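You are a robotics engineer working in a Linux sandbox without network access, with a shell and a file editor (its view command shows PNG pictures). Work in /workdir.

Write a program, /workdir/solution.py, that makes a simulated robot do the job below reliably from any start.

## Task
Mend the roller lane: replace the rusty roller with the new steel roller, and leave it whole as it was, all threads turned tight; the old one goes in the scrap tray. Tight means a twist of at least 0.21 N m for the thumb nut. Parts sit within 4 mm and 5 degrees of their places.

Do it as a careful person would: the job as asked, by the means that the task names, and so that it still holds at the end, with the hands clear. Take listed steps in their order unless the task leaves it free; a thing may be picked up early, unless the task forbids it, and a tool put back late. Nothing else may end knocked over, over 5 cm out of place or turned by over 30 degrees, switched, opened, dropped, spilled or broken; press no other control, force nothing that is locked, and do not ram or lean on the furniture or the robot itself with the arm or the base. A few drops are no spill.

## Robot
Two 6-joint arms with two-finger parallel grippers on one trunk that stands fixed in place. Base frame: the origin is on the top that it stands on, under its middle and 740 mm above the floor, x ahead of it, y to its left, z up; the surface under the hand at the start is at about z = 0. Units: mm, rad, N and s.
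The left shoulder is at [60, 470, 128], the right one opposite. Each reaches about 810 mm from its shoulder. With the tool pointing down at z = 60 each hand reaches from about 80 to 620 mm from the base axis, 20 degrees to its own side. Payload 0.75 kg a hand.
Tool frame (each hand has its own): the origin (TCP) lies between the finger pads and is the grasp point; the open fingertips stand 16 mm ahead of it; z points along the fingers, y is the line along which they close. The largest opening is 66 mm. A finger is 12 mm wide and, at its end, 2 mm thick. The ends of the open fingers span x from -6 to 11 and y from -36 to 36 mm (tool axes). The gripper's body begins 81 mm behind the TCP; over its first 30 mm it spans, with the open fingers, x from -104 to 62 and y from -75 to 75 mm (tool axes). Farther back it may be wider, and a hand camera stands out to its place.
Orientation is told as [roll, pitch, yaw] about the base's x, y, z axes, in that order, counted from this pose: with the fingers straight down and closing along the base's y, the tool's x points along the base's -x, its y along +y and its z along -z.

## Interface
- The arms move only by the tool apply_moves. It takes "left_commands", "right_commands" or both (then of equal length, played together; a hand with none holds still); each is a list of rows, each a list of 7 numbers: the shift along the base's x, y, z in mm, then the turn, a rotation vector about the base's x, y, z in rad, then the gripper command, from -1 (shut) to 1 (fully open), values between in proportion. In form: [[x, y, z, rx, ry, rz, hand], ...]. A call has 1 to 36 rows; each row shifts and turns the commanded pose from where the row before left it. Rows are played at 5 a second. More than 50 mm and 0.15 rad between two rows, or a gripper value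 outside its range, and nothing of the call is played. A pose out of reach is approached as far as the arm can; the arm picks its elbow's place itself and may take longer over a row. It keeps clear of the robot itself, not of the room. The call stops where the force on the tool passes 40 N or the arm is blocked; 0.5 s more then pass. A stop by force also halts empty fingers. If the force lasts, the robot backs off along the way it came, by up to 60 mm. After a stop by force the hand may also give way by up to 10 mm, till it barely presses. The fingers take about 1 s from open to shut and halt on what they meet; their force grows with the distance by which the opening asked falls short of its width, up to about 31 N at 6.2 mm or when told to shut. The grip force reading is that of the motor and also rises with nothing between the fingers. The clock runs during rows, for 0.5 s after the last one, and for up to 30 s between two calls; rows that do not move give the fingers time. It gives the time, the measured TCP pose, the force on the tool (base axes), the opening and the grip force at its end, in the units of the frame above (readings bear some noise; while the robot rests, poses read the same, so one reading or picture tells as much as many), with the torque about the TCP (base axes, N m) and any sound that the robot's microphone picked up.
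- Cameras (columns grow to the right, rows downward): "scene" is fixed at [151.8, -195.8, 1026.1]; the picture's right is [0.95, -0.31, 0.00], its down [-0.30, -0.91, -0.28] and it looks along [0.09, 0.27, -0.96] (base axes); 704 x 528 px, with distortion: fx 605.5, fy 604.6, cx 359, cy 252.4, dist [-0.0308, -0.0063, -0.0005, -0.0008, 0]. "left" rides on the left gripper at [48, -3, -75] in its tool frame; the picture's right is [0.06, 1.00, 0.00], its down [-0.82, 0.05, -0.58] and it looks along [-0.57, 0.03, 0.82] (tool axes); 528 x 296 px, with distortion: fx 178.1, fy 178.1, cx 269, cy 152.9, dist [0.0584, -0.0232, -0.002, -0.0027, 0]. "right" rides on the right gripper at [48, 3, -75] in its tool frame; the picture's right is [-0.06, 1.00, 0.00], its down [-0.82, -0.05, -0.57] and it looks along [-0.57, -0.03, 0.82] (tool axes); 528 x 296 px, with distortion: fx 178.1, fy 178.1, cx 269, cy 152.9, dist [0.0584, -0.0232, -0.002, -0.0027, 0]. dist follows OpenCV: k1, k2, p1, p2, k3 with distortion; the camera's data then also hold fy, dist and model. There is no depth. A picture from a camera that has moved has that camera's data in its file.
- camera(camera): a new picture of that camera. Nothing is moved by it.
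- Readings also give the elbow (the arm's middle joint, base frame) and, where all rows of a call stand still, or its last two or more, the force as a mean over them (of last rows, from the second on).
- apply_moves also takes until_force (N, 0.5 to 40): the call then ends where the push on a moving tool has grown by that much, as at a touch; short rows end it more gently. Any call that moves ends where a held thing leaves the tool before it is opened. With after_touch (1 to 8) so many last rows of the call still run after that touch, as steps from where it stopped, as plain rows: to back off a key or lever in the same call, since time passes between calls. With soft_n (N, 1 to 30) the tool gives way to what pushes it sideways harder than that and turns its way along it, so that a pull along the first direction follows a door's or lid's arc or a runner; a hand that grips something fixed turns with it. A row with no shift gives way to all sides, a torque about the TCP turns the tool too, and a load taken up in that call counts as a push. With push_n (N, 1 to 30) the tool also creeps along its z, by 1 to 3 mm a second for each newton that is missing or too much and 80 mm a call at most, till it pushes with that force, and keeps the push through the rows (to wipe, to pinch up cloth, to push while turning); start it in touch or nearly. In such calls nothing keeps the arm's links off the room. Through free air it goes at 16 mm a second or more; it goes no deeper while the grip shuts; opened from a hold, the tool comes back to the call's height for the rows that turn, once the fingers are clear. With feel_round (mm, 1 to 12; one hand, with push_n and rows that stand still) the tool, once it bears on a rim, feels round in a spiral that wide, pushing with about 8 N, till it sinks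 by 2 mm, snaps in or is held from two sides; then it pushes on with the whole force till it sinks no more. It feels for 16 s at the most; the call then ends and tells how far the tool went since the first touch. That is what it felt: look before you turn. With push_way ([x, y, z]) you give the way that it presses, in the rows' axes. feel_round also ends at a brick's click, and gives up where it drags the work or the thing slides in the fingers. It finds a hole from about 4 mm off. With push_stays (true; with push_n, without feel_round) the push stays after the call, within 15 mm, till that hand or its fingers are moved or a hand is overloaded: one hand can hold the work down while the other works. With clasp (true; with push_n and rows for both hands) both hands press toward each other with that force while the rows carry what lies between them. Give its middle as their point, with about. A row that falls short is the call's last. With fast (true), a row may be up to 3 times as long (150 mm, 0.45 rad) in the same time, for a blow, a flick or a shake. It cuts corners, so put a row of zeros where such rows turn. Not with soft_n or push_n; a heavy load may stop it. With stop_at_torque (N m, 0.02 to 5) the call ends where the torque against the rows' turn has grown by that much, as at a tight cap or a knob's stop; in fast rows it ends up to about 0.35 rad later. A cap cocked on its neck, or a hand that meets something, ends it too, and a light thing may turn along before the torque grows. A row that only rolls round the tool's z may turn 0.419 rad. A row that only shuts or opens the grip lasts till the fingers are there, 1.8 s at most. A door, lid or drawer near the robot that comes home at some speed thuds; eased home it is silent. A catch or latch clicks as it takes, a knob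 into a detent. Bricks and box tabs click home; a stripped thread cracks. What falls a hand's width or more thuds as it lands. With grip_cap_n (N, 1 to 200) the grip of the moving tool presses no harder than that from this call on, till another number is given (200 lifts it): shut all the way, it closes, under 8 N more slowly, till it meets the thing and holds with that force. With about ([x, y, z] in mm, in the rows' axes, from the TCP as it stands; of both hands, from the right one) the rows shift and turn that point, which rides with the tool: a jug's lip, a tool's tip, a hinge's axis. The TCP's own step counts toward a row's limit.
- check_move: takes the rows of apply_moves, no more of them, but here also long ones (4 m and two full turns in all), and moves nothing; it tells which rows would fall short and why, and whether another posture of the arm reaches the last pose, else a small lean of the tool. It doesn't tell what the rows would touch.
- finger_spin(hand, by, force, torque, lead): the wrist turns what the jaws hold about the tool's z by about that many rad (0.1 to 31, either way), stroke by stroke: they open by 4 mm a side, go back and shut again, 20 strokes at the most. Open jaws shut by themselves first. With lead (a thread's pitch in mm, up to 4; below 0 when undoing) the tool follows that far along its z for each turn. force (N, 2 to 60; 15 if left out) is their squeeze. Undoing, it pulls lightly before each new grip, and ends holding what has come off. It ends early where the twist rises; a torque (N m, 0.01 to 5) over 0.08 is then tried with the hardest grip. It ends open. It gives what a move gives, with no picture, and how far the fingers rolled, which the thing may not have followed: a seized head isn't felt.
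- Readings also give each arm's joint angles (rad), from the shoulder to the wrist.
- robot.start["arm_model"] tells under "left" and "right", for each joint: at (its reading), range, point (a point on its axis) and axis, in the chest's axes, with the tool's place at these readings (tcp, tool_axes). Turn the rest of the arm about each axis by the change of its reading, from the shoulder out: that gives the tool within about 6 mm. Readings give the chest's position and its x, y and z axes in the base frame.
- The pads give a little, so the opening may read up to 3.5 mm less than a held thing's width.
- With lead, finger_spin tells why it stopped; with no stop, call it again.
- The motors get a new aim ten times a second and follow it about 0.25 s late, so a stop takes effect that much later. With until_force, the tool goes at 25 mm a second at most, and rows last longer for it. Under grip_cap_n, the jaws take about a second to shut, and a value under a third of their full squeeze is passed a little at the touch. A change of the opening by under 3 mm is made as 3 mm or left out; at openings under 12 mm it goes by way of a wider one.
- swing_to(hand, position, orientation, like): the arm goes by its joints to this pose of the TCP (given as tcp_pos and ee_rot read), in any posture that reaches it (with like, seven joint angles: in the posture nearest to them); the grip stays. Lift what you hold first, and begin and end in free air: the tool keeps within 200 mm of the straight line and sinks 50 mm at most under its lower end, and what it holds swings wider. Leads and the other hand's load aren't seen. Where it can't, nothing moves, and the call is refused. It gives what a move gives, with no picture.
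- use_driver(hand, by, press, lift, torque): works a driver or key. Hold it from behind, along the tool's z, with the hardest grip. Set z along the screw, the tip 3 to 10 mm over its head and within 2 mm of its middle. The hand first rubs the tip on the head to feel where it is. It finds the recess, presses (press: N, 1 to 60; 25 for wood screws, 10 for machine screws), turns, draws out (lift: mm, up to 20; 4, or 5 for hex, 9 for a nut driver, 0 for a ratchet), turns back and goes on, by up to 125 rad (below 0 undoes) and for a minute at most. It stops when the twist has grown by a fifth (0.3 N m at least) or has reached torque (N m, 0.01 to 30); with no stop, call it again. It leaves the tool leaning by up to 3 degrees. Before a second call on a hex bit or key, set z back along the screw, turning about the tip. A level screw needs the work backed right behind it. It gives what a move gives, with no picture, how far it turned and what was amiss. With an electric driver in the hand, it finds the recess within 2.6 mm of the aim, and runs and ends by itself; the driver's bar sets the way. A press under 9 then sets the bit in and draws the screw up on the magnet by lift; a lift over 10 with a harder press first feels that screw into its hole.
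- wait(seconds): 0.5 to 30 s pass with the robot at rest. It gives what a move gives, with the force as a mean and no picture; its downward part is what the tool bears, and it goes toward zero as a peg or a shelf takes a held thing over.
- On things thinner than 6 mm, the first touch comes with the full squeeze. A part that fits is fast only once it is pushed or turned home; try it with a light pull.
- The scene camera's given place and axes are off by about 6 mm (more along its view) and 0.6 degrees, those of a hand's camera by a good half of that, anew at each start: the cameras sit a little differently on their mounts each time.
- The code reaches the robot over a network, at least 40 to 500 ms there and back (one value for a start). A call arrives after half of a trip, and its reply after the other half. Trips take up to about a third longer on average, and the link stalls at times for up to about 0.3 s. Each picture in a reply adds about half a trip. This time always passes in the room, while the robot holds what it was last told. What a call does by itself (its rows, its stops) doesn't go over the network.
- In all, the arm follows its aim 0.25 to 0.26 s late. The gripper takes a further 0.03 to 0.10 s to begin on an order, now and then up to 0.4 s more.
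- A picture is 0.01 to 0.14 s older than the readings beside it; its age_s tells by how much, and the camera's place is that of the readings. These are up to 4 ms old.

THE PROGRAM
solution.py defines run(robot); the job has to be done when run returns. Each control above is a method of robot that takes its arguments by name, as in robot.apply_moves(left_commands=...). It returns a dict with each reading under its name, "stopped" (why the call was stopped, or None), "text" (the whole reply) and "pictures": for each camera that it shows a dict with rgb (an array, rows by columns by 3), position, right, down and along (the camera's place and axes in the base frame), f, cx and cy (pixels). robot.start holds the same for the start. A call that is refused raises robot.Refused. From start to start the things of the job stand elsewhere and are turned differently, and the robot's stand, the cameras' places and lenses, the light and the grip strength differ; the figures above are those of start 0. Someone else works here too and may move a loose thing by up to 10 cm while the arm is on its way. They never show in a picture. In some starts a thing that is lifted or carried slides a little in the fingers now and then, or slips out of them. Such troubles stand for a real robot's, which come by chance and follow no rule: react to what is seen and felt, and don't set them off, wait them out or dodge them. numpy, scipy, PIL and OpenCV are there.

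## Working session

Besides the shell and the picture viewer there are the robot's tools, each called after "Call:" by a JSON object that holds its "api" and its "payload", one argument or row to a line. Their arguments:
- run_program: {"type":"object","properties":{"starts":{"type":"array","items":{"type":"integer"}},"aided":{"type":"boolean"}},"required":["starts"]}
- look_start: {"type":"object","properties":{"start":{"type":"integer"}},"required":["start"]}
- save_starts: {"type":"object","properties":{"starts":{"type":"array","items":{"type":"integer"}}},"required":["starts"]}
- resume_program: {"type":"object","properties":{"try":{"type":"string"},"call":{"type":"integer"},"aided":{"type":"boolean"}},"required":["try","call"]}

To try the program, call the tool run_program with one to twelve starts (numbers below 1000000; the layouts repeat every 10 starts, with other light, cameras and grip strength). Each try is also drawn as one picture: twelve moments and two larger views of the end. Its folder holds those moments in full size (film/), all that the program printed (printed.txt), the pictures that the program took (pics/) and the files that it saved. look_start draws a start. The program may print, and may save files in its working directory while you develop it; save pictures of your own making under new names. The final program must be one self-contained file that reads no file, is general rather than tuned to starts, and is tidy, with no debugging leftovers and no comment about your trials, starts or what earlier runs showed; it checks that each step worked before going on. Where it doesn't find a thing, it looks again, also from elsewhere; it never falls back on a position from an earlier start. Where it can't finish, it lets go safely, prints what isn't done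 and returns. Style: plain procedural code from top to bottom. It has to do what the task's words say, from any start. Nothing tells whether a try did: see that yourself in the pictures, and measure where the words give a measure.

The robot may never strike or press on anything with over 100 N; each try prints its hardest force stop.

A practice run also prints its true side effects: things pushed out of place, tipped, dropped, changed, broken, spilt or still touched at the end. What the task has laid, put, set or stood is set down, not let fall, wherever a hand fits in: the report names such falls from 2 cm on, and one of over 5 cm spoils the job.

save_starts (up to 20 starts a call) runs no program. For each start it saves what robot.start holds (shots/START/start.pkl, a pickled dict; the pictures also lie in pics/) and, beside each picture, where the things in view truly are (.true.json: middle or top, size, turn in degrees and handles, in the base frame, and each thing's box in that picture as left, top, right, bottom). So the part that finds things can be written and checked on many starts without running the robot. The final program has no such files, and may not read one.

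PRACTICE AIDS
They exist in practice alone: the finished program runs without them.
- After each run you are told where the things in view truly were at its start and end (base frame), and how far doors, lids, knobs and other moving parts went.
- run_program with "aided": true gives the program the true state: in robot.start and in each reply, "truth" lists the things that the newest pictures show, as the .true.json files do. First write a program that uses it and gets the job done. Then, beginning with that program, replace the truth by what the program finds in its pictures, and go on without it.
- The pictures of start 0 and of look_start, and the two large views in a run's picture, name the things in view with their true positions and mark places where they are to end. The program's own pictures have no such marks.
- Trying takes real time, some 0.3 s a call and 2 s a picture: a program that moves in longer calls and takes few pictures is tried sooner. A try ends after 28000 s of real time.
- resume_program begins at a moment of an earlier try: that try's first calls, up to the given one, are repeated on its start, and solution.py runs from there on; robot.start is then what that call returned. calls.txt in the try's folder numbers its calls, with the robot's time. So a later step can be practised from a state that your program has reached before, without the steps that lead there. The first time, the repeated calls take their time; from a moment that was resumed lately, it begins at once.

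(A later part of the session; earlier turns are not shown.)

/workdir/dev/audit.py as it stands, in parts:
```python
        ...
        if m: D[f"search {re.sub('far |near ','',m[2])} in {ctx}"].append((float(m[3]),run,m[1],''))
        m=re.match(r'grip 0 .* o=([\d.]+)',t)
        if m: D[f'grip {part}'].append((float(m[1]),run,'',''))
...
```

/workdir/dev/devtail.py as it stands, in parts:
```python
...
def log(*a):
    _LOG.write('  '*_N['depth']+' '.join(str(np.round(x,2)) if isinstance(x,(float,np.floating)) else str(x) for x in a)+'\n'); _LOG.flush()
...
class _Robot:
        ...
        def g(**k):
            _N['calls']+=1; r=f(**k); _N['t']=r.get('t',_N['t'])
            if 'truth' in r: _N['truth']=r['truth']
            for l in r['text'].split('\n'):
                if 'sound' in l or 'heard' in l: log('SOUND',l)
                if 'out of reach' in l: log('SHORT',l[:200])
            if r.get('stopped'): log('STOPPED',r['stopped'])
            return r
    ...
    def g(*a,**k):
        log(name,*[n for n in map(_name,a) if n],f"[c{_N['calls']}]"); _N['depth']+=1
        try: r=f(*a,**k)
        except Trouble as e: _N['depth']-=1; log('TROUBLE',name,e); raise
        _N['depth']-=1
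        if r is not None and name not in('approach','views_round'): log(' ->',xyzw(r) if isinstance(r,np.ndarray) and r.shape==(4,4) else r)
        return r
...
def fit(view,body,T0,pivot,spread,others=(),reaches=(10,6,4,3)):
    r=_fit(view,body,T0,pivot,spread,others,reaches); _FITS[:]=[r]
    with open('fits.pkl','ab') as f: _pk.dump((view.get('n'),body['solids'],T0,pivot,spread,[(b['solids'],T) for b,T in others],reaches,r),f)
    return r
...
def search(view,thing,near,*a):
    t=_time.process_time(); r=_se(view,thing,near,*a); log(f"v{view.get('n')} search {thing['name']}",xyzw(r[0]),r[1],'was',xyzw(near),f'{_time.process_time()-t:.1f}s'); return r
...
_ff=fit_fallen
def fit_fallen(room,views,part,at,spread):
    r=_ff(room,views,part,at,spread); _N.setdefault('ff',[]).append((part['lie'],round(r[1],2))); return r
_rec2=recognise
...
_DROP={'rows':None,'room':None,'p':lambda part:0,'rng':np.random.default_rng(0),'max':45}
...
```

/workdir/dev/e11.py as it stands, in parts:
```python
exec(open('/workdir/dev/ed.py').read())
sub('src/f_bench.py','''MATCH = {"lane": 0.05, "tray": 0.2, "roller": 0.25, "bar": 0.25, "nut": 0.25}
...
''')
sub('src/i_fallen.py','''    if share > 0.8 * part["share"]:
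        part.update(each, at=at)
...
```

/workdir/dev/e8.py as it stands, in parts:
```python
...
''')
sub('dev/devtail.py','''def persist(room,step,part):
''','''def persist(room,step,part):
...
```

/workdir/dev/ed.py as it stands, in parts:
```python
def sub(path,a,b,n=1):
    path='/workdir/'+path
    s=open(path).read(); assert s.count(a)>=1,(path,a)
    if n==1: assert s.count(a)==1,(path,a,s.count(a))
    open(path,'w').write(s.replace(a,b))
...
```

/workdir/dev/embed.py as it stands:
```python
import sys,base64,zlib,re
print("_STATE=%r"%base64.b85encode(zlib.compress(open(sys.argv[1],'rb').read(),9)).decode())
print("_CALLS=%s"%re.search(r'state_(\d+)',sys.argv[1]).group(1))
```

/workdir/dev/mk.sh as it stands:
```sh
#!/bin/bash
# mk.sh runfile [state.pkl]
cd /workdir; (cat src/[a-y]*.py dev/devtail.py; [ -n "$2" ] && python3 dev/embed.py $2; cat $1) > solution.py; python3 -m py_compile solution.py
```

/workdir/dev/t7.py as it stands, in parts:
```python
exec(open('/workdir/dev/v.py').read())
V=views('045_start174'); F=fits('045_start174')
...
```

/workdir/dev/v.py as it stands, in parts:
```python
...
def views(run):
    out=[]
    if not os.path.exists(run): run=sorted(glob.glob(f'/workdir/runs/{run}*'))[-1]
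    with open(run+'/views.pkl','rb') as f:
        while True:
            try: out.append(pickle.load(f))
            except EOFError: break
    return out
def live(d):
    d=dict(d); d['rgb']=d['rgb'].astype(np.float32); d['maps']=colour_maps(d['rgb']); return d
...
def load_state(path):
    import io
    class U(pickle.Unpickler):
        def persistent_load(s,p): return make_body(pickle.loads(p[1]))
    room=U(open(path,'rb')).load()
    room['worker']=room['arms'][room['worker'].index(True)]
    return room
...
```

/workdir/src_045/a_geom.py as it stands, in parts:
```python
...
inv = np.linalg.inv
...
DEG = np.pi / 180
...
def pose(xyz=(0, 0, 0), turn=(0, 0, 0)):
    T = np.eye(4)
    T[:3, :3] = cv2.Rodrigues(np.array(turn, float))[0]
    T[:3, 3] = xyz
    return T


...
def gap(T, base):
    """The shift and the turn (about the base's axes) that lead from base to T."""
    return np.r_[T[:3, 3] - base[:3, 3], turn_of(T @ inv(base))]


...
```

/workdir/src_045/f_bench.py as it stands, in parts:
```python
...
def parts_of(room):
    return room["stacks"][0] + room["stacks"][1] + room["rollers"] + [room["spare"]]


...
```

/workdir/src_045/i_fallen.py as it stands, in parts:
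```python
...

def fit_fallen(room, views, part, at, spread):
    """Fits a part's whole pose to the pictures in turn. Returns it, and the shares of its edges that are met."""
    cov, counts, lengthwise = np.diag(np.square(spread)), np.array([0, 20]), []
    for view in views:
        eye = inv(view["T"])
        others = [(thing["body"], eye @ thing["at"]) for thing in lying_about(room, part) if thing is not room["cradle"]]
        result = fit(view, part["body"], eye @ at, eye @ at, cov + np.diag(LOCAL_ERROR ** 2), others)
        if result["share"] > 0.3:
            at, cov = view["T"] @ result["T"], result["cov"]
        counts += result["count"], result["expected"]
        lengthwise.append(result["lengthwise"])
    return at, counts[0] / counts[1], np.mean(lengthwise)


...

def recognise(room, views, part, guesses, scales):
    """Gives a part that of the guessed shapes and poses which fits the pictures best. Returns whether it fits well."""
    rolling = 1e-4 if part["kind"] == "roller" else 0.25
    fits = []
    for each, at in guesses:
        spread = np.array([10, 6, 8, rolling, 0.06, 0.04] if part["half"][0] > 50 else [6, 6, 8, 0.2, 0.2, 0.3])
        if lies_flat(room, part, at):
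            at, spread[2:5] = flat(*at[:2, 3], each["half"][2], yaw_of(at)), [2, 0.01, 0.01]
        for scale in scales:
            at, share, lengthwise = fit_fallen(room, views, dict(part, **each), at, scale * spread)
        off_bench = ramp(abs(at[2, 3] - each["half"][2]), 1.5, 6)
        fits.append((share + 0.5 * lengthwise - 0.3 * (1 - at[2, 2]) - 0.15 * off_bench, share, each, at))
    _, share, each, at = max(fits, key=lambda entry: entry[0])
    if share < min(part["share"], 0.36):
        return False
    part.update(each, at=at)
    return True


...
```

View /workdir/dev/z.png

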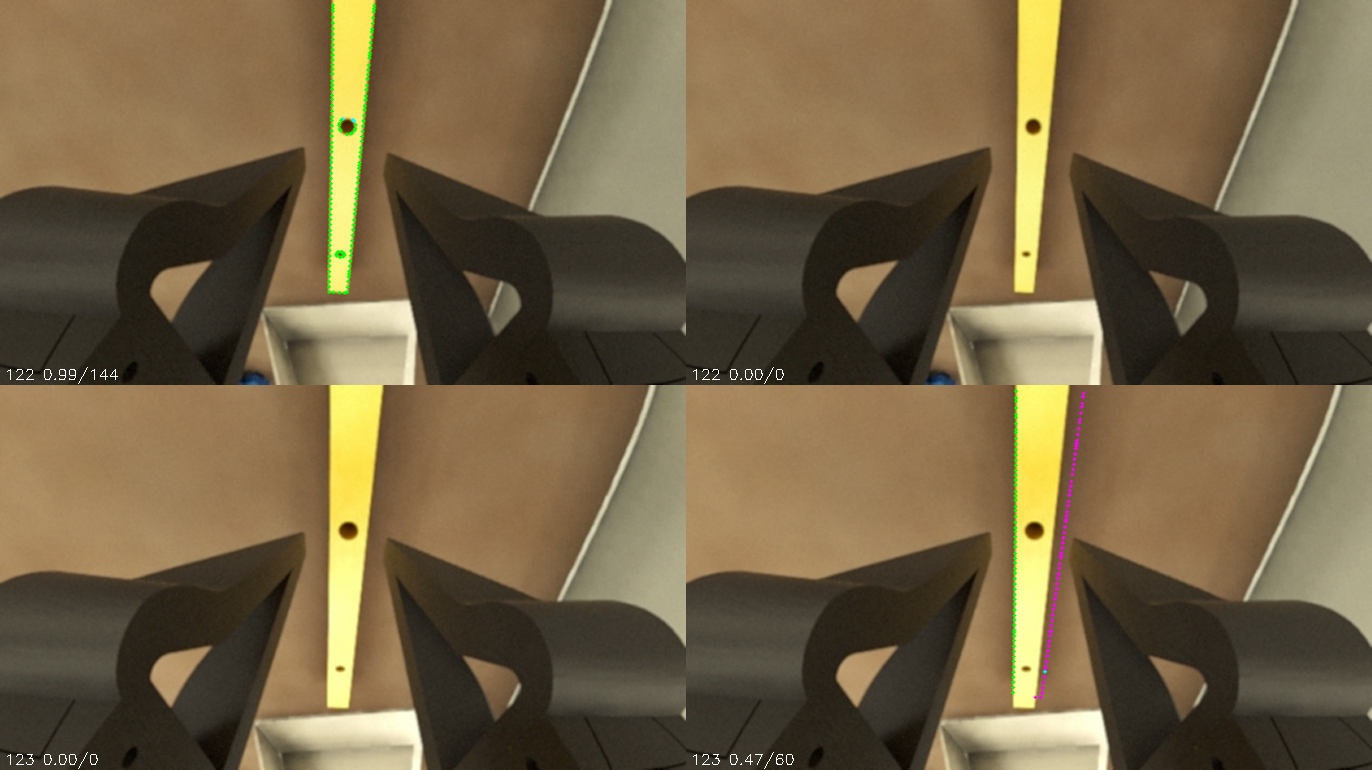

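```bash
cd /workdir; cat > dev/e1.py <<'E'
exec(open('/workdir/dev/ed.py').read())
sub('src/i_fallen.py','''def fit_fallen(room, views, part, at, spread):
    """Fits a part's whole pose to the pictures in turn. Returns it, and the shares of its edges that are met."""''',
'''def fit_fallen(room, views, part, body, at, spread):
    """Fits the whole pose of a part's body to the pictures in turn. Returns it, and the shares of its edges that are met."""''')
sub('src/i_fallen.py','result = fit(view, part["body"], eye @ at, eye @ at,','result = fit(view, body, eye @ at, eye @ at,')
sub('src/i_fallen.py','fit_fallen(room, views, dict(part, **each), at, scale * spread)','fit_fallen(room, views, part, each["body"], at, scale * spread)')
sub('dev/devtail.py','''def fit_fallen(room,views,part,at,spread):
    r=_ff(room,views,part,at,spread); _N.setdefault('ff',[]).append((part['lie'],round(r[1],2))); return r''','''def fit_fallen(room,views,part,body,at,spread):
    r=_ff(room,views,part,body,at,spread); _N.setdefault('ff',[]).append(([e['body'] is body for e in part['shapes']].index(True),round(r[1],2))); return r''')
E
python3 dev/e1.py; awk 'length>125' src/*.py; grep -n "dict(part\|dict(thing\|dict(other" src/*.py | cut -c1-170
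cat > dev/t6.py <<'E'
exec(open('/workdir/dev/v.py').read())
import re
def eul(T): return np.round(np.r_[T[:3,3],Rotation.from_matrix(T[:3,:3]).as_euler('xyz')/DEG]).astype(int).tolist()
def parse(l):
    m=re.search(r'v(\d+) recognise (\w+) lie (\d) \[(.*?)\]',l); g=np.array(m.group(4).split(),float)
    T=pose(g[:3]); T[:3,:3]=Rotation.from_euler('xyz',g[3:]*DEG).as_matrix(); return int(m.group(1)),m.group(2),int(m.group(3)),T
def one(f):
    d=os.path.dirname(f); L=open(f).read().split('\n'); out=[]; V=None; cp=None
    for i,l in enumerate(L):
        m=re.search(r'CHECKPOINT (\d+) (put_right|turn_over)',l)
        if m: cp=m.group(1)
        m=re.search(r'^ *pick_up_fallen (\w+) (.*?) \[',l)
        if m and 'recognise' in L[i+1]:
            name=m.group(2); R=[parse(x) for x in L[i+1:i+5] if ' recognise ' in x and 'TROUBLE' not in x]
            first=parse(L[i-2]) if 'recognise' in L[i-2] else R[0]
            V=V or views(d); vs=[live(V[x[0]]) for x in R]
            o=next((re.search(r'o=([\d.]+)',x).group(1) for x in L[i:i+9] if 'grip 0' in x),None)
            up=next((x.strip() for x in L[i:i+14] if 'way up' in x),'')
            r=load_state(f'{d}/state_{cp}.pkl'); part=[p for p in parts_of(r) if p['name']==name][0]
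            for a in r['arms']: a['held']=None
            part.update(part['shapes'][first[2]],at=first[3],lost=False)
            lean=np.degrees(np.arccos(min(1,-(inv(first[3])@V[R[0][0]]['tool'])[2,2])))
            alike=[e for e in part['shapes'] if e['kind']==part['kind']] if lean<26 else [part['shapes'][first[2]]]
            sh={}; ff=fit_fallen
            def spy(room,views,part,body,at,spread):
                x=ff(room,views,part,body,at,spread); sh[[e['body'] is body for e in part['shapes']].index(True)]=(round(float(x[1]),2),round(float(x[2]),2)); return x
            globals()['fit_fallen']=spy
            for k in range(len(vs)): ok=recognise(r,vs[:k+1],part,[(e,part['at']) for e in alike],(0.4,))
            globals()['fit_fallen']=ff
            want={'17':0,'25':1,'26':1,'11':1}.get((o or '')[:2]) if 'nut' not in name else (int(up[-1]) if up else None)
            out.append(f"{d[5:].replace('start','')} {name[-9:]} o={o} {up[-6:]} lie {first[2]} old {R[-1][1][0]}{R[-1][2]} new {str(ok)[0]}{part['lie']} d {np.round(gap(part['at'],R[-1][3])*[1,1,1,57,57,57]).astype(int).tolist()} {sh}"+(' WRONG' if want is not None and want!=part['lie'] else ''))
    return out
from multiprocessing import Pool
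with Pool(2) as p:
    for o in p.imap(one,sorted(glob.glob('runs/04[0-5]*/log.txt')+glob.glob('runs/03[49]*/log.txt'))):
        for s in o: print(s,flush=True)
E
timeout 560 python3 dev/t6.py > /tmp/t6.txt 2>&1; wc -l /tmp/t6.txt; grep -c WRONG /tmp/t6.txt; grep "nut\|WRONG\|new F\|Error\|roller" /tmp/t6.txt | cut -c1-150; echo; grep -v "nut\|roller" /tmp/t6.txt | awk 'NR%4==0' | cut -c1-150
```

```text
src/f_bench.py:206:        trial, doubt = dict(thing, at=guess), (15, 0, 0.1)
src/f_bench.py:208:        trial, doubt = dict(thing), (max(1.0, 0.3 * norm(moved[:2])), 0, 0.005 + 0.3 * moved[5])
src/f_bench.py:379:            reserved = [dict(other, at=other["spot"]) for other in parts_of(room) if other["spot"] is not None]
src/g_parts.py:130:            room["bare"] &= ~covered([dict(part, at=at)], 10)
src/g_parts.py:145:    if part["spot"] is None or (covered([dict(part, at=part["spot"])], 15) & covered(lying_about(room), 0)).any():
src/i_fallen.py:74:    touching = covered([dict(part, at=levelled(at))], 8) & covered(lying_about(room, part), 0)
src/i_fallen.py:188:        trial = dict(part, hold=shift @ part["shapes"][part["lie"]]["hold"])
141 /tmp/t6.txt
0
034_120 ew roller o=31.2  lie 0 old T0 new T0 d [0, 0, 0, 0, 0, 0] {0: (0.86, 0.78)}
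034_121 ty roller o=31.2  lie 0 old T0 new T0 d [1, -1, -1, 1, 1, 0] {0: (0.84, 0.76)}
034_122 thumb nut o=30.0  lie 0 old T0 new T0 d [1, 0, 0, 1, 0, 0] {0: (0.7, 0.76), 2: (0.53, 0.56)}
034_124 thumb nut o=29.7  lie 0 old T0 new T0 d [0, 0, 0, 0, 0, 0] {0: (0.84, 0.91), 2: (0.67, 0.76)}
034_125 thumb nut o=30.4  lie 0 old T2 new T0 d [-1, 0, -1, 8, 8, 1] {0: (0.78, 0.84), 2: (0.64, 0.69)}
034_125 thumb nut o=30.0  lie 0 old T0 new T0 d [0, 0, 0, -1, -1, 0] {0: (0.78, 0.85)}
034_125 ty roller o=31.1  lie 0 old T0 new T0 d [0, 0, 0, 0, 0, 0] {0: (0.87, 0.83)}
034_126 thumb nut o=29.7  lie 2 old T0 new T0 d [0, 0, 1, -1, 1, 0] {0: (0.74, 0.8), 2: (0.73, 0.8)}
034_126 thumb nut o=29.9  lie 0 old T0 new T0 d [0, 0, 0, 0, 1, 0] {0: (0.81, 0.86), 2: (0.64, 0.72)}
034_127 ty roller o=31.1  lie 0 old T0 new T0 d [1, 1, 0, 0, 0, -1] {0: (0.86, 0.87)}
034_128 thumb nut o=None  lie 1 old F1 new T1 d [0, 0, 0, 0, -1, -1] {1: (0.5, 0.81)}
034_128 thumb nut o=29.4  lie 1 old T1 new T1 d [0, 0, 1, 0, 0, 0] {1: (0.63, 0.84)}
034_128 thumb nut o=29.8  lie 1 old T1 new T1 d [0, 0, 1, 0, 0, 0] {1: (0.76, 0.85)}
034_128 thumb nut o=29.8  lie 0 old T0 new T0 d [0, 0, -1, 2, -1, 0] {0: (0.82, 0.9), 2: (0.65, 0.75)}
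034_129 thumb nut o=None  lie 2 old T2 new T2 d [0, 0, 0, 0, 0, 0] {0: (0.56, 0.64), 2: (0.68, 0.75)}
034_129 thumb nut o=30.4  lie 2 old T2 new T2 d [0, 0, 1, 2, 1, 0] {0: (0.51, 0.57), 2: (0.69, 0.77)}
034_129 thumb nut o=29.4  lie 2 old T2 new T2 d [-1, 0, 0, -1, -1, 0] {0: (0.53, 0.6), 2: (0.74, 0.81)}
034_129 thumb nut o=29.4  lie 0 old T0 new T0 d [1, 0, -1, 0, 0, 1] {0: (0.63, 0.72)}
034_129 ew roller o=31.3  lie 0 old T0 new T0 d [-3, -1, -3, 0, 1, 1] {0: (0.62, 0.78)}
039_129 thumb nut o=29.4 2 -> 2 lie 2 old T2 new T2 d [-1, 0, 0, 0, 1, 0] {0: (0.52, 0.56), 2: (0.68, 0.77)}
039_129 thumb nut o=29.4  lie 2 old T2 new T2 d [0, 0, 0, 0, 0, 0] {2: (0.7, 0.78)}
039_129 thumb nut o=29.8 2 -> 2 lie 2 old T2 new T2 d [1, 0, 0, 0, 0, 0] {0: (0.6, 0.68), 2: (0.73, 0.82)}
039_129 thumb nut o=29.8  lie 2 old T2 new T2 d [1, 0, -1, 0, -1, 0] {2: (0.75, 0.84)}
039_129 thumb nut o=29.2  lie 1 old T1 new T1 d [0, 0, 1, 0, 0, 0] {1: (0.68, 0.8)}
039_129 thumb nut o=29.2  lie 1 old T1 new T1 d [0, 0, 2, 0, 0, 0] {1: (0.65, 0.74)}
039_129 thumb nut o=29.2 0 -> 0 lie 0 old T0 new T0 d [0, 0, 0, 0, 0, 0] {0: (0.81, 0.89), 2: (0.59, 0.69)}
040_130 thumb nut o=29.6 2 -> 2 lie 2 old T2 new T2 d [0, 0, 0, -2, 0, 0] {0: (0.62, 0.68), 2: (0.76, 0.84)}
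040_130 thumb nut o=29.9  lie 2 old T2 new T2 d [0, 0, 0, 1, -1, 0] {2: (0.79, 0.87)}
040_130 thumb nut o=29.9  lie 1 old T1 new T1 d [-1, 0, 0, 0, 0, 0] {1: (0.63, 0.73)}
040_130 thumb nut o=29.3  lie 1 old T1 new T1 d [0, -1, 0, -1, 0, -2] {1: (0.71, 0.83)}
040_130 thumb nut o=29.9 0 -> 0 lie 0 old T0 new T0 d [0, 0, 0, 0, 0, 0] {0: (0.78, 0.86), 2: (0.67, 0.77)}
040_131 thumb nut o=29.3  lie 1 old T1 new T1 d [0, 0, 0, 0, 0, 0] {1: (0.69, 0.77)}
040_131 thumb nut o=29.3  lie 1 old T1 new T1 d [-1, 0, 0, 1, 0, -1] {1: (0.7, 0.8)}
040_131 thumb nut o=29.1 0 -> 0 lie 0 old T0 new T0 d [1, 0, 0, 0, 0, 0] {0: (0.83, 0.88), 2: (0.65, 0.71)}
040_132 thumb nut o=None  lie 0 old F0 new T2 d [0, 0, 0, -2, 2, 0] {0: (0.57, 0.71), 2: (0.57, 0.72)}
040_132 thumb nut o=None  lie 0 old F2 new F0 d [0, 1, 0, 2, 1, 0] {0: (0.32, 0.4), 2: (0.33, 0.4)}
040_132 thumb nut o=29.3 0 -> 0 lie 0 old T0 new T0 d [-1, 0, 1, 1, 3, 0] {0: (0.73, 0.8), 2: (0.67, 0.76)}
040_136 thumb nut o=29.8 0 -> 0 lie 0 old T0 new T0 d [0, -1, 1, -2, 0, 0] {0: (0.85, 0.92), 2: (0.64, 0.69)}
040_137 thumb nut o=29.9 0 -> 0 lie 0 old T0 new T0 d [0, 1, 0, 2, 1, 0] {0: (0.77, 0.84), 2: (0.68, 0.77)}
040_137 thumb nut o=29.9 0 -> 0 lie 0 old T0 new T0 d [1, 1, 2, 2, -2, 0] {0: (0.79, 0.87), 2: (0.58, 0.67)}
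040_138 thumb nut o=None  lie 2 old F0 new T2 d [1, 0, 0, -5, -1, -1] {0: (0.75, 0.83), 2: (0.77, 0.85)}
040_138 thumb nut o=29.6 0 -> 0 lie 0 old T0 new T0 d [0, 0, 0, 0, 0, 0] {0: (0.83, 0.9), 2: (0.6, 0.69)}
040_139 thumb nut o=29.2 2 -> 0 lie 0 old T2 new T0 d [0, 0, -1, 1, -1, 0] {0: (0.65, 0.73), 2: (0.59, 0.69)}
041_140 thumb nut o=None  lie 1 old F1 new T1 d [-1, 1, 0, 0, 0, -1] {1: (0.44, 0.82)}
041_140 thumb nut o=None  lie 1 old T1 new T1 d [-1, 0, 1, 0, 0, 0] {1: (0.45, 0.59)}
041_140 thumb nut o=None  lie 1 old T1 new T1 d [0, 1, 1, 1, 0, 1] {1: (0.61, 0.79)}
041_140 thumb nut o=None  lie 1 old F1 new F1 d [0, 0, 0, 0, 0, 0] {1: (0.33, 0.51)}
041_140 thumb nut o=None  lie 1 old T1 new T1 d [0, 0, -1, 0, 0, 1] {1: (0.59, 0.73)}
041_140 thumb nut o=None  lie 1 old F1 new T1 d [0, 0, 0, -1, 0, -1] {1: (0.47, 0.86)}
041_141 thumb nut o=30.2 0 -> 0 lie 0 old T0 new T0 d [0, 0, 1, 0, 2, 0] {0: (0.79, 0.87), 2: (0.68, 0.73)}
041_142 thumb nut o=30.0 0 -> 0 lie 0 old T0 new T0 d [0, 0, 0, -1, 1, 0] {0: (0.77, 0.85), 2: (0.59, 0.67)}
041_143 thumb nut o=None  lie 0 old F0 new T0 d [0, -1, -1, -1, 0, 0] {0: (0.72, 0.88), 2: (0.62, 0.8)}
041_143 thumb nut o=29.5 0 -> 0 lie 0 old T0 new T0 d [0, 0, 0, 0, 0, 0] {0: (0.84, 0.92), 2: (0.59, 0.68)}
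042_1021 thumb nut o=30.0 0 -> 0 lie 0 old T0 new T0 d [0, 0, 0, 0, 0, 0] {0: (0.78, 0.85), 2: (0.58, 0.67)}
042_1042 ew roller o=31.0  lie 0 old T0 new T0 d [-2, 0, -3, 0, 0, 0] {0: (0.69, 0.58)}
043_159 thumb nut o=29.2 0 -> 0 lie 0 old T0 new T0 d [0, -1, -1, -2, 0, 0] {0: (0.74, 0.81), 2: (0.57, 0.65)}

034_124 uide rail o=17.8  lie 0 old T0 new T0 d [0, 0, 0, 0, 0, 0] {0: (0.93, 0.91), 1: (0.46, 0.25)}
034_127 eeper bar o=17.8  lie 0 old T0 new T0 d [0, 0, 1, -1, 1, 0] {0: (0.93, 0.89), 1: (0.44, 0.3)}
034_129 eeper bar o=17.8  lie 0 old T0 new T0 d [0, 0, 0, 0, 1, 0] {0: (0.78, 0.79), 1: (0.68, 0.33)}
040_130 uide rail o=17.7  lie 0 old T0 new T0 d [0, 0, -1, 0, 0, 0] {0: (0.94, 0.91), 1: (0.43, 0.25)}
040_133 uide rail o=17.6  lie 0 old T0 new T0 d [0, 0, -1, -1, 0, 0] {0: (0.94, 0.92), 1: (0.46, 0.25)}
040_133 uide rail o=25.7  lie 1 old T1 new T1 d [1, 0, 0, 0, 0, 0] {0: (0.41, 0.21), 1: (0.93, 0.76)}
040_136 uide rail o=17.8  lie 0 old T0 new T0 d [0, 0, -1, 1, 0, 0] {0: (0.93, 0.91), 1: (0.44, 0.24)}
040_137 uide rail o=25.5  lie 1 old T1 new T1 d [0, 0, -2, 0, 0, 0] {0: (0.4, 0.16), 1: (0.92, 0.74)}
040_137 uide rail o=25.5  lie 1 old T1 new T1 d [-1, 0, 0, 1, 0, 0] {0: (0.58, 0.15), 1: (0.93, 0.75)}
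040_137 uide rail o=17.7  lie 0 old T0 new T0 d [0, 0, 0, 0, 0, 0] {0: (0.93, 0.91), 1: (0.44, 0.26)}
041_140 uide rail o=25.6  lie 1 old T1 new T1 d [1, 0, 0, 0, 0, 0] {0: (0.38, 0.13), 1: (0.92, 0.75)}
041_140 uide rail o=25.8  lie 1 old T1 new T1 d [0, -1, 0, 0, 0, 0] {0: (0.4, 0.16), 1: (0.92, 0.76)}
041_141 uide rail o=17.6  lie 0 old T0 new T0 d [0, -1, -1, -1, 1, 0] {0: (0.94, 0.9), 1: (0.45, 0.32)}
041_142 uide rail o=25.7  lie 1 old T1 new T1 d [0, 0, 0, -1, -1, 0] {0: (0.54, 0.17), 1: (0.83, 0.66)}
041_142 uide rail o=17.6  lie 0 old T0 new T0 d [-1, 0, 0, 0, 0, 0] {0: (0.93, 0.89), 1: (0.47, 0.46)}
042_135 uide rail o=17.7  lie 0 old T0 new T0 d [0, 0, -1, 0, 0, 0] {0: (0.93, 0.9), 1: (0.45, 0.24)}
043_162 uide rail o=25.8  lie 1 old T1 new T1 d [0, 1, 0, 0, 0, 0] {0: (0.39, 0.09), 1: (0.91, 0.76)}
043_162 uide rail o=25.2  lie 1 old T1 new T1 d [0, -1, 0, 1, 0, 0] {0: (0.42, 0.24), 1: (0.92, 0.75)}
044_162 uide rail o=25.5  lie 1 old T1 new T1 d [0, -1, 0, 0, 1, 0] {0: (0.41, 0.18), 1: (0.92, 0.74)}
044_162 eeper bar o=19.0  lie 0 old T0 new T0 d [-2, 0, 2, -7, 13, 0] {0: (0.59, 0.89), 1: (0.83, 0.2)}
045_177 eeper bar o=17.8  lie 0 old T0 new T0 d [0, 0, 0, 0, 0, 0] {0: (0.93, 0.9), 1: (0.45, 0.33)}
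```

```bash
cd /workdir; cat dev/x18.py; cat dev/x21.py; dev/mk.sh dev/x18.py
```

```text
_DROP['p']=lambda part: 0.12
_DONE=set()
def _chance(part):
    key=(part['name'],_DROP['room']['step'])
    if key in _DONE: return 0
    _DONE.add(key)
    return 1.0 if key in (('near guide rail',4),('far guide rail',9),('near thumb nut',13)) else 0
_DROP['p']=_chance
```

```bash
cd /workdir; cat > dev/x22.py <<'E'
_DROP['p']=lambda part: 0.22 if part['kind']=='nut' else 0.2 if part['kind']=='roller' else 0.2 if 'keeper' in part['name'] else 0.08
E
dev/mk.sh dev/x22.py
```

```text
(no output)
```

Call:
{"api": "run_program", "payload": {
  "starts": [180,181,182,184,185,186,188,189]
}}

```text
start 180: the program ran to its end; ended at 1876 s after 1290 calls; force stops 0; side effects: none; picture: runs/046_start180/film.png
truly, at the start (base frame, mm): roller lane frame middle [199.0, 149.0, 51.0], turned -91.0 degrees; steel roller middle [203.0, 286.0, 45.0], turned -91.0 degrees; steel roller middle [201.0, 231.0, 45.0], turned -91.0 degrees; steel roller middle [200.0, 176.0, 45.0], turned -91.0 degrees; steel roller middle [355.0, -76.0, 30.0], turned -90.0 degrees; steel roller middle [197.0, 66.0, 45.0], turned -91.0 degrees; steel roller middle [196.0, 11.0, 45.0], turned -91.0 degrees; keeper bar middle [114.0, 151.0, 56.0], turned -91.0 degrees; guide rail middle [114.0, 151.0, 75.0], turned -91.0 degrees; keeper bar middle [285.0, 146.0, 56.0], turned -91.0 degrees; guide rail middle [285.0, 146.0, 75.0], turned -91.0 degrees; thumb nut middle [114.0, 151.0, 96.0], turned -91.0 degrees; thumb nut middle [285.0, 146.0, 96.0], turned -91.0 degrees; rusty roller middle [199.0, 121.0, 45.0], turned -91.0 degrees; scrap tray top [351.0, -203.0, 4.0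], turned -105.0 degrees; scrap tray middle [351.0, -203.0, 18.0], turned -105.0 degrees
truly, at the end (base frame, mm): roller lane frame middle [199.0, 149.0, 51.0], turned -92.0 degrees; steel roller middle [203.0, 287.0, 45.0], turned -92.0 degrees; steel roller middle [201.0, 232.0, 45.0], turned -92.0 degrees; steel roller middle [200.0, 177.0, 45.0], turned -92.0 degrees; steel roller middle [198.0, 120.0, 45.0], turned -92.0 degrees; steel roller middle [197.0, 67.0, 45.0], turned -92.0 degrees; steel roller middle [196.0, 12.0, 45.0], turned -92.0 degrees; keeper bar middle [114.0, 151.0, 56.0], turned -92.0 degrees; guide rail middle [113.0, 152.0, 75.0], turned -92.0 degrees; keeper bar middle [285.0, 147.0, 56.0], turned -92.0 degrees; guide rail middle [285.0, 145.0, 75.0], turned -92.0 degrees; thumb nut middle [114.0, 151.0, 96.0], turned 97.0 degrees; thumb nut middle [285.0, 146.0, 96.0], turned -150.0 degrees; rusty roller middle [346.0, -203.0, 20.0], turned -104.0 degrees; scrap tray top [351.0, -203.0, 4.0], turned -105.0 degrees
Trouble: the far thumb nut slipped out of the fingers.
Trouble: the near keeper bar slipped out of the fingers.
Trouble: the far thumb nut is not where it was.
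The lane is mended, and the rusty roller is in the scrap tray.

start 181: the program ran to its end; ended at 1095 s after 758 calls; force stops 0; side effects: none; picture: runs/046_start181/film.png
truly, at the start (base frame, mm): roller lane frame middle [297.0, 263.0, 51.0], turned -111.0 degrees; steel roller middle [346.0, 392.0, 45.0], turned -111.0 degrees; steel roller middle [327.0, 340.0, 45.0], turned -111.0 degrees; steel roller middle [307.0, 289.0, 45.0], turned -111.0 degrees; steel roller middle [355.0, -76.0, 30.0], turned -90.0 degrees; steel roller middle [268.0, 186.0, 45.0], turned -111.0 degrees; steel roller middle [248.0, 135.0, 45.0], turned -111.0 degrees; keeper bar middle [217.0, 294.0, 56.0], turned -111.0 degrees; guide rail middle [217.0, 294.0, 75.0], turned -111.0 degrees; keeper bar middle [377.0, 233.0, 56.0], turned -111.0 degrees; guide rail middle [377.0, 233.0, 75.0], turned -111.0 degrees; thumb nut middle [217.0, 294.0, 96.0], turned -111.0 degrees; thumb nut middle [377.0, 233.0, 96.0], turned -111.0 degrees; rusty roller middle [287.0, 238.0, 45.0], turned -111.0 degrees; scrap tray top [412.0, -179.0, 4.0], turned -83.0 degrees; scrap tray middle [412.0, -179.0, 18.0], turned -83.0 degrees
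truly, at the end (base frame, mm): roller lane frame middle [297.0, 263.0, 51.0], turned -111.0 degrees; steel roller middle [345.0, 393.0, 45.0], turned 69.0 degrees; steel roller middle [327.0, 340.0, 45.0], turned -111.0 degrees; steel roller middle [307.0, 288.0, 45.0], turned -111.0 degrees; steel roller middle [355.0, -76.0, 30.0], turned -90.0 degrees; steel roller middle [267.0, 186.0, 45.0], turned -111.0 degrees; steel roller middle [248.0, 134.0, 45.0], turned -111.0 degrees; keeper bar middle [217.0, 294.0, 56.0], turned -111.0 degrees; guide rail middle [503.0, 383.0, 35.0], turned -16.0 degrees; keeper bar middle [323.0, 587.0, 6.0], turned -60.0 degrees; guide rail middle [461.0, 479.0, 13.0], turned -61.0 degrees; thumb nut middle [532.0, 642.0, 8.0], turned 100.0 degrees; thumb nut middle [68.0, 179.0, 8.0], turned -16.0 degrees; rusty roller middle [287.0, 237.0, 45.0], turned -111.0 degrees; scrap tray top [412.0, -179.0, 4.0], turned -83.0 degrees
Trouble: the far guide rail slipped out of the fingers.
Trouble: the near guide rail slipped out of the fingers.
Trouble: something is in the way of the near guide rail.
Trouble: something is in the way of the near guide rail.
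Trouble: something is in the way of the near guide rail.
Trouble: something is in the way of the near guide rail.
Trouble: something is in the way of the near guide rail.
Trouble: something is in the way of the near guide rail.
Giving up: it did not work in seven attempts.
Trouble: there is no free place for the near guide rail.
Not done: lay aside the near guide rail, lay aside the near keeper bar, scrap the rusty roller, refit the new roller, refit the far keeper bar, refit the far guide rail, refit the near keeper bar, refit the near guide rail, screw on the far thumb nut, screw on the near thumb nut.

start 182: the program ran to its end; ended at 1946 s after 1108 calls; force stops 0; side effects: none; picture: runs/046_start182/film.png
truly, at the start (base frame, mm): roller lane frame middle [335.0, 227.0, 51.0], turned -95.0 degrees; steel roller middle [347.0, 364.0, 45.0], turned -95.0 degrees; steel roller middle [342.0, 309.0, 45.0], turned -95.0 degrees; steel roller middle [338.0, 254.0, 45.0], turned -95.0 degrees; steel roller middle [355.0, -76.0, 30.0], turned -90.0 degrees; steel roller middle [328.0, 145.0, 45.0], turned -95.0 degrees; steel roller middle [323.0, 90.0, 45.0], turned -95.0 degrees; keeper bar middle [250.0, 234.0, 56.0], turned -95.0 degrees; guide rail middle [250.0, 234.0, 75.0], turned -95.0 degrees; keeper bar middle [420.0, 220.0, 56.0], turned -95.0 degrees; guide rail middle [420.0, 220.0, 75.0], turned -95.0 degrees; thumb nut middle [250.0, 234.0, 96.0], turned -95.0 degrees; thumb nut middle [420.0, 220.0, 96.0], turned -95.0 degrees; rusty roller middle [333.0, 200.0, 45.0], turned -95.0 degrees; scrap tray middle [467.0, -214.0, 18.0], turned -96.0 degrees; roller lane leaflet middle [608.0, 169.0, 133.0], turned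 -87.0 degrees
truly, at the end (base frame, mm): roller lane frame middle [335.0, 227.0, 51.0], turned -95.0 degrees; steel roller middle [347.0, 363.0, 45.0], turned -95.0 degrees; steel roller middle [342.0, 309.0, 45.0], turned -95.0 degrees; steel roller middle [337.0, 254.0, 45.0], turned -95.0 degrees; steel roller middle [333.0, 199.0, 45.0], turned -95.0 degrees; steel roller middle [328.0, 144.0, 45.0], turned -95.0 degrees; steel roller middle [323.0, 89.0, 45.0], turned -95.0 degrees; keeper bar middle [251.0, 235.0, 56.0], turned -95.0 degrees; guide rail middle [250.0, 234.0, 75.0], turned -95.0 degrees; keeper bar middle [421.0, 220.0, 56.0], turned -95.0 degrees; guide rail middle [420.0, 219.0, 75.0], turned -95.0 degrees; thumb nut middle [250.0, 234.0, 96.0], turned 36.0 degrees; thumb nut middle [420.0, 220.0, 96.0], turned 47.0 degrees; rusty roller middle [462.0, -218.0, 20.0], turned -97.0 degrees; scrap tray top [467.0, -214.0, 4.0], turned -96.0 degrees
Trouble: the far thumb nut slipped out of the fingers.
Trouble: the new roller slipped out of the fingers.
The lane is mended, and the rusty roller is in the scrap tray.

start 184: the program ran to its end; ended at 2890 s after 1823 calls; force stops 2, the hardest at 41 N; side effects: none; picture: runs/046_start184/film.png
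truly, at the start (base frame, mm): roller lane frame middle [232.0, 164.0, 51.0], turned -66.0 degrees; steel roller middle [176.0, 290.0, 45.0], turned -66.0 degrees; steel roller middle [198.0, 240.0, 45.0], turned -66.0 degrees; steel roller middle [220.0, 190.0, 45.0], turned -66.0 degrees; steel roller middle [255.0, -76.0, 30.0], turned -90.0 degrees; steel roller middle [265.0, 89.0, 45.0], turned -66.0 degrees; steel roller middle [287.0, 39.0, 45.0], turned -66.0 degrees; keeper bar middle [153.0, 130.0, 56.0], turned -66.0 degrees; guide rail middle [153.0, 130.0, 75.0], turned -66.0 degrees; keeper bar middle [310.0, 199.0, 56.0], turned -66.0 degrees; guide rail middle [310.0, 199.0, 75.0], turned -66.0 degrees; thumb nut middle [153.0, 130.0, 96.0], turned -66.0 degrees; thumb nut middle [310.0, 199.0, 96.0], turned -66.0 degrees; rusty roller middle [243.0, 139.0, 45.0], turned -66.0 degrees; scrap tray middle [389.0, -192.0, 18.0], turned -86.0 degrees; roller lane leaflet middle [541.0, 102.0, 133.0], turned -90.0 degrees
truly, at the end (base frame, mm): 
Trouble: the far thumb nut slipped out of the fingers.
Trouble: the near thumb nut slipped out of the fingers.
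Trouble: the near thumb nut cannot be found.
Trouble: the near thumb nut cannot be seen from close by.
Trouble: the left arm was stopped: stopped in row 1 (left hand): the force on the tool passed its limit at 41 N (the readings are from after the stop); the commanded pose is now the measured one.
Trouble: the near thumb nut leaves the fingers no room.
Trouble: the left arm was stopped: stopped in row 1 (left hand): the force on the tool passed its limit at 40 N (the readings are from after the stop); the commanded pose is now the measured one.
Trouble: the near keeper bar slipped out of the fingers.
Trouble: the new roller slipped out of the fingers.
Trouble: a pose is out of the left arm's reach.
Trouble: the new roller slipped out of the fingers.
Trouble: the new roller leaves the fingers no room.
Trouble: the new roller leaves the fingers no room.
Trouble: the new roller leaves the fingers no room.
Trouble: the new roller leaves the fingers no room.
Giving up: it did not work in seven attempts.
Not done: refit the new roller, scrap the rusty roller, refit the far keeper bar, refit the far guide rail, refit the near keeper bar, refit the near guide rail, screw on the far thumb nut, screw on the near thumb nut.

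start 185: the program ran to its end; ended at 1703 s after 1138 calls; force stops 0; side effects: lane rusty was dropped, not set down; picture: runs/046_start185/film.png
truly, at the start (base frame, mm): roller lane frame middle [295.0, 213.0, 51.0], turned -74.0 degrees; steel roller middle [257.0, 345.0, 45.0], turned -74.0 degrees; steel roller middle [272.0, 292.0, 45.0], turned -74.0 degrees; steel roller middle [288.0, 240.0, 45.0], turned -74.0 degrees; steel roller middle [255.0, -76.0, 30.0], turned -90.0 degrees; steel roller middle [318.0, 134.0, 45.0], turned -74.0 degrees; steel roller middle [333.0, 81.0, 45.0], turned -74.0 degrees; keeper bar middle [213.0, 190.0, 56.0], turned -74.0 degrees; guide rail middle [213.0, 190.0, 75.0], turned -74.0 degrees; keeper bar middle [377.0, 237.0, 56.0], turned -74.0 degrees; guide rail middle [377.0, 237.0, 75.0], turned -74.0 degrees; thumb nut middle [213.0, 190.0, 96.0], turned -74.0 degrees; thumb nut middle [377.0, 237.0, 96.0], turned -74.0 degrees; rusty roller middle [303.0, 187.0, 45.0], turned -74.0 degrees; scrap tray top [146.0, -214.0, 4.0], turned -73.0 degrees; roller lane leaflet middle [576.0, 112.0, 133.0], turned -87.0 degrees
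truly, at the end (base frame, mm): roller lane frame middle [295.0, 213.0, 51.0], turned -74.0 degrees; steel roller middle [257.0, 345.0, 45.0], turned -74.0 degrees; steel roller middle [273.0, 292.0, 45.0], turned -74.0 degrees; steel roller middle [288.0, 239.0, 45.0], turned -74.0 degrees; steel roller middle [302.0, 186.0, 45.0], turned -74.0 degrees; steel roller middle [318.0, 133.0, 45.0], turned -74.0 degrees; steel roller middle [333.0, 80.0, 45.0], turned -74.0 degrees; keeper bar middle [212.0, 190.0, 56.0], turned -74.0 degrees; guide rail middle [213.0, 189.0, 75.0], turned -74.0 degrees; keeper bar middle [378.0, 236.0, 56.0], turned -74.0 degrees; guide rail middle [378.0, 238.0, 75.0], turned -74.0 degrees; thumb nut middle [213.0, 190.0, 96.0], turned 53.0 degrees; thumb nut middle [377.0, 237.0, 96.0], turned 62.0 degrees; rusty roller middle [145.0, -216.0, 20.0], turned 106.0 degrees; scrap tray top [146.0, -213.0, 4.0], turned -73.0 degrees
Trouble: the far thumb nut slipped out of the fingers.
Trouble: the rusty roller slipped out of the fingers.
The lane is mended, and the rusty roller is in the scrap tray.

start 186: the program ran to its end; ended at 782 s after 351 calls; force stops 0; side effects: none; picture: runs/046_start186/film.png
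truly, at the start (base frame, mm): roller lane frame middle [280.0, 237.0, 51.0], turned -100.0 degrees; steel roller middle [303.0, 373.0, 45.0], turned -100.0 degrees; steel roller middle [294.0, 319.0, 45.0], turned -100.0 degrees; steel roller middle [284.0, 264.0, 45.0], turned -100.0 degrees; steel roller middle [355.0, -76.0, 30.0], turned -90.0 degrees; steel roller middle [265.0, 156.0, 45.0], turned -100.0 degrees; steel roller middle [256.0, 102.0, 45.0], turned -100.0 degrees; keeper bar middle [195.0, 252.0, 56.0], turned -100.0 degrees; guide rail middle [195.0, 252.0, 75.0], turned -100.0 degrees; keeper bar middle [364.0, 222.0, 56.0], turned -100.0 degrees; guide rail middle [364.0, 222.0, 75.0], turned -100.0 degrees; thumb nut middle [195.0, 252.0, 96.0], turned -100.0 degrees; thumb nut middle [364.0, 222.0, 96.0], turned -100.0 degrees; rusty roller middle [275.0, 210.0, 45.0], turned -100.0 degrees; scrap tray top [423.0, -192.0, 4.0], turned -94.0 degrees; scrap tray middle [423.0, -192.0, 18.0], turned -94.0 degrees
truly, at the end (base frame, mm): roller lane frame middle [280.0, 237.0, 51.0], turned -100.0 degrees; steel roller middle [303.0, 372.0, 45.0], turned -100.0 degrees; steel roller middle [294.0, 318.0, 45.0], turned -100.0 degrees; steel roller middle [284.0, 265.0, 45.0], turned -100.0 degrees; steel roller middle [355.0, -76.0, 30.0], turned -90.0 degrees; steel roller middle [265.0, 155.0, 45.0], turned -100.0 degrees; steel roller middle [256.0, 101.0, 45.0], turned -100.0 degrees; keeper bar middle [195.0, 252.0, 56.0], turned -100.0 degrees; guide rail middle [195.0, 252.0, 75.0], turned -100.0 degrees; keeper bar middle [364.0, 222.0, 56.0], turned -100.0 degrees; guide rail middle [364.0, 222.0, 75.0], turned -100.0 degrees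; thumb nut middle [195.0, 252.0, 96.0], turned -100.0 degrees; thumb nut middle [219.0, 252.0, 8.0], turned 99.0 degrees; rusty roller middle [275.0, 210.0, 45.0], turned -100.0 degrees; scrap tray top [423.0, -192.0, 4.0], turned -94.0 degrees
Trouble: the far thumb nut slipped out of the fingers.
Trouble: the far thumb nut cannot be found.
Trouble: the far thumb nut cannot be found.
Trouble: the far thumb nut cannot be found.
Trouble: the far thumb nut cannot be found.
Trouble: the far thumb nut cannot be found.
Trouble: the far thumb nut cannot be found.
Giving up: it did not work in seven attempts.
Not done: lay aside the far thumb nut, lay aside the far guide rail, lay aside the far keeper bar, lay aside the near thumb nut, lay aside the near guide rail, lay aside the near keeper bar, scrap the rusty roller, refit the new roller, refit the far keeper bar, refit the far guide rail, refit the near keeper bar, refit the near guide rail, screw on the far thumb nut, screw on the near thumb nut.

start 188: the program ran to its end; ended at 1311 s after 612 calls; force stops 0; side effects: none; picture: runs/046_start188/film.png
truly, at the start (base frame, mm): roller lane frame middle [287.0, 287.0, 51.0], turned -94.0 degrees; steel roller middle [296.0, 424.0, 45.0], turned -94.0 degrees; steel roller middle [292.0, 369.0, 45.0], turned -94.0 degrees; steel roller middle [289.0, 314.0, 45.0], turned -94.0 degrees; steel roller middle [255.0, -76.0, 30.0], turned -90.0 degrees; steel roller middle [281.0, 204.0, 45.0], turned -94.0 degrees; steel roller middle [278.0, 149.0, 45.0], turned -94.0 degrees; keeper bar middle [201.0, 292.0, 56.0], turned -94.0 degrees; guide rail middle [201.0, 292.0, 75.0], turned -94.0 degrees; keeper bar middle [372.0, 281.0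, 56.0], turned -94.0 degrees; guide rail middle [372.0, 281.0, 75.0], turned -94.0 degrees; thumb nut middle [201.0, 292.0, 96.0], turned -94.0 degrees; thumb nut middle [372.0, 281.0, 96.0], turned -94.0 degrees; rusty roller middle [285.0, 259.0, 45.0], turned -94.0 degrees; scrap tray top [277.0, -169.0, 4.0], turned -86.0 degrees; scrap tray middle [277.0, -169.0, 18.0], turned -86.0 degrees
truly, at the end (base frame, mm): roller lane frame middle [287.0, 287.0, 51.0], turned -94.0 degrees; steel roller middle [296.0, 424.0, 45.0], turned -94.0 degrees; steel roller middle [292.0, 370.0, 45.0], turned -94.0 degrees; steel roller middle [289.0, 315.0, 45.0], turned -94.0 degrees; steel roller middle [255.0, -76.0, 30.0], turned -90.0 degrees; steel roller middle [281.0, 205.0, 45.0], turned -94.0 degrees; steel roller middle [278.0, 150.0, 45.0], turned -94.0 degrees; keeper bar middle [201.0, 292.0, 56.0], turned -94.0 degrees; guide rail middle [201.0, 292.0, 75.0], turned -94.0 degrees; keeper bar middle [9.0, 180.0, 6.0], turned 50.0 degrees; guide rail middle [420.0, 531.0, 13.0], turned -60.0 degrees; thumb nut middle [97.0, 187.0, 8.0], turned 6.0 degrees; rusty roller middle [285.0, 259.0, 45.0], turned -94.0 degrees; scrap tray top [277.0, -169.0, 4.0], turned -86.0 degrees
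Trouble: the near thumb nut does not come off.
Trouble: the near thumb nut slipped out of the fingers.
Trouble: the near thumb nut cannot be found.
Trouble: the near thumb nut cannot be found.
Trouble: the near thumb nut cannot be found.
Trouble: the near thumb nut cannot be found.
Trouble: the near thumb nut cannot be found.
Giving up: it did not work in seven attempts.
Not done: lay aside the near thumb nut, lay aside the near guide rail, lay aside the near keeper bar, scrap the rusty roller, refit the new roller, refit the far keeper bar, refit the far guide rail, refit the near keeper bar, refit the near guide rail, screw on the far thumb nut, screw on the near thumb nut.

start 189: the program ran to its end; ended at 1737 s after 1257 calls; force stops 0; side effects: none; picture: runs/046_start189/film.png
truly, at the start (base frame, mm): roller lane frame middle [397.0, 387.0, 51.0], turned -121.0 degrees; steel roller middle [468.0, 506.0, 45.0], turned -121.0 degrees; steel roller middle [440.0, 458.0, 45.0], turned -121.0 degrees; steel roller middle [412.0, 411.0, 45.0], turned -121.0 degrees; steel roller middle [355.0, -76.0, 30.0], turned -90.0 degrees; steel roller middle [355.0, 316.0, 45.0], turned -121.0 degrees; steel roller middle [327.0, 269.0, 45.0], turned -121.0 degrees; keeper bar middle [324.0, 431.0, 56.0], turned -121.0 degrees; guide rail middle [324.0, 431.0, 75.0], turned -121.0 degrees; keeper bar middle [471.0, 344.0, 56.0], turned -121.0 degrees; guide rail middle [471.0, 344.0, 75.0], turned -121.0 degrees; thumb nut middle [324.0, 431.0, 96.0], turned -121.0 degrees; thumb nut middle [471.0, 344.0, 96.0], turned -121.0 degrees; rusty roller middle [383.0, 364.0, 45.0], turned -121.0 degrees; scrap tray top [277.0, -182.0, 4.0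], turned 103.0 degrees; scrap tray middle [277.0, -182.0, 18.0], turned 103.0 degrees
truly, at the end (base frame, mm): 
Trouble: the new roller's place is out of the left arm's reach.
Trouble: the far thumb nut slipped out of the fingers.
Trouble: the left arm cannot get there.
Trouble: the far thumb nut cannot be seen from close by.
Trouble: the left arm cannot get there.
Trouble: the left arm cannot get there.
Trouble: the left arm cannot get there.
Trouble: the left arm cannot get there.
Giving up: it did not work in seven attempts.
Not done: screw on the far thumb nut, screw on the near thumb nut.
```

```bash
cd /workdir; n=0; for d in runs/0[2-4]*; do [ -f $d/printed.txt ] || continue; if [ -f $d/log.txt ] && grep -q "DROP" $d/log.txt; then continue; fi; grep -q "_STATE=" $d/solution.py && continue; grep -q "_DROP\['p'\]=" $d/solution.py && continue; n=$((n+1)); cat $d/printed.txt; done > /tmp/nat.txt; echo runs $n; grep -i "trouble" /tmp/nat.txt | sed 's/far //; s/near //' | sort | uniq -c | sort -rn | head -30
```

```text
runs 70
     10 Trouble: the new roller's place is out of the left arm's reach.
      8 Trouble: the keeper bar slipped out of the fingers.
      8 Trouble: the guide rail slipped out of the fingers.
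      6 Trouble: there is no free place for the rusty roller.
      6 Trouble: the thumb nut's place is out of the right arm's reach.
      4 Trouble: the thumb nut lies too far out.
      4 Trouble: the thumb nut is not where it was.
      4 Trouble: the left arm cannot get there.
      3 Trouble: the keeper bar is not where it was.
      3 Trouble: the guide rail is not where it was.
      1 Trouble: the thumb nut's place is out of the left arm's reach.
      1 Trouble: the thumb nut cannot be seen from close by.
      1 Trouble: the rusty roller's place is out of the left arm's reach.
      1 Trouble: the new roller is not where it was.
      1 Trouble: the guide rail leaves the fingers no room.
      1 Trouble: the guide rail is not between the fingers.
      1 Trouble: something is in the way of the thumb nut.
      1 Trouble: a pose is out of the left arm's reach.
      1 <run_path>.Trouble: the new roller cannot be found
      1     raise Trouble(f"the {thing['name']} cannot be found")
```

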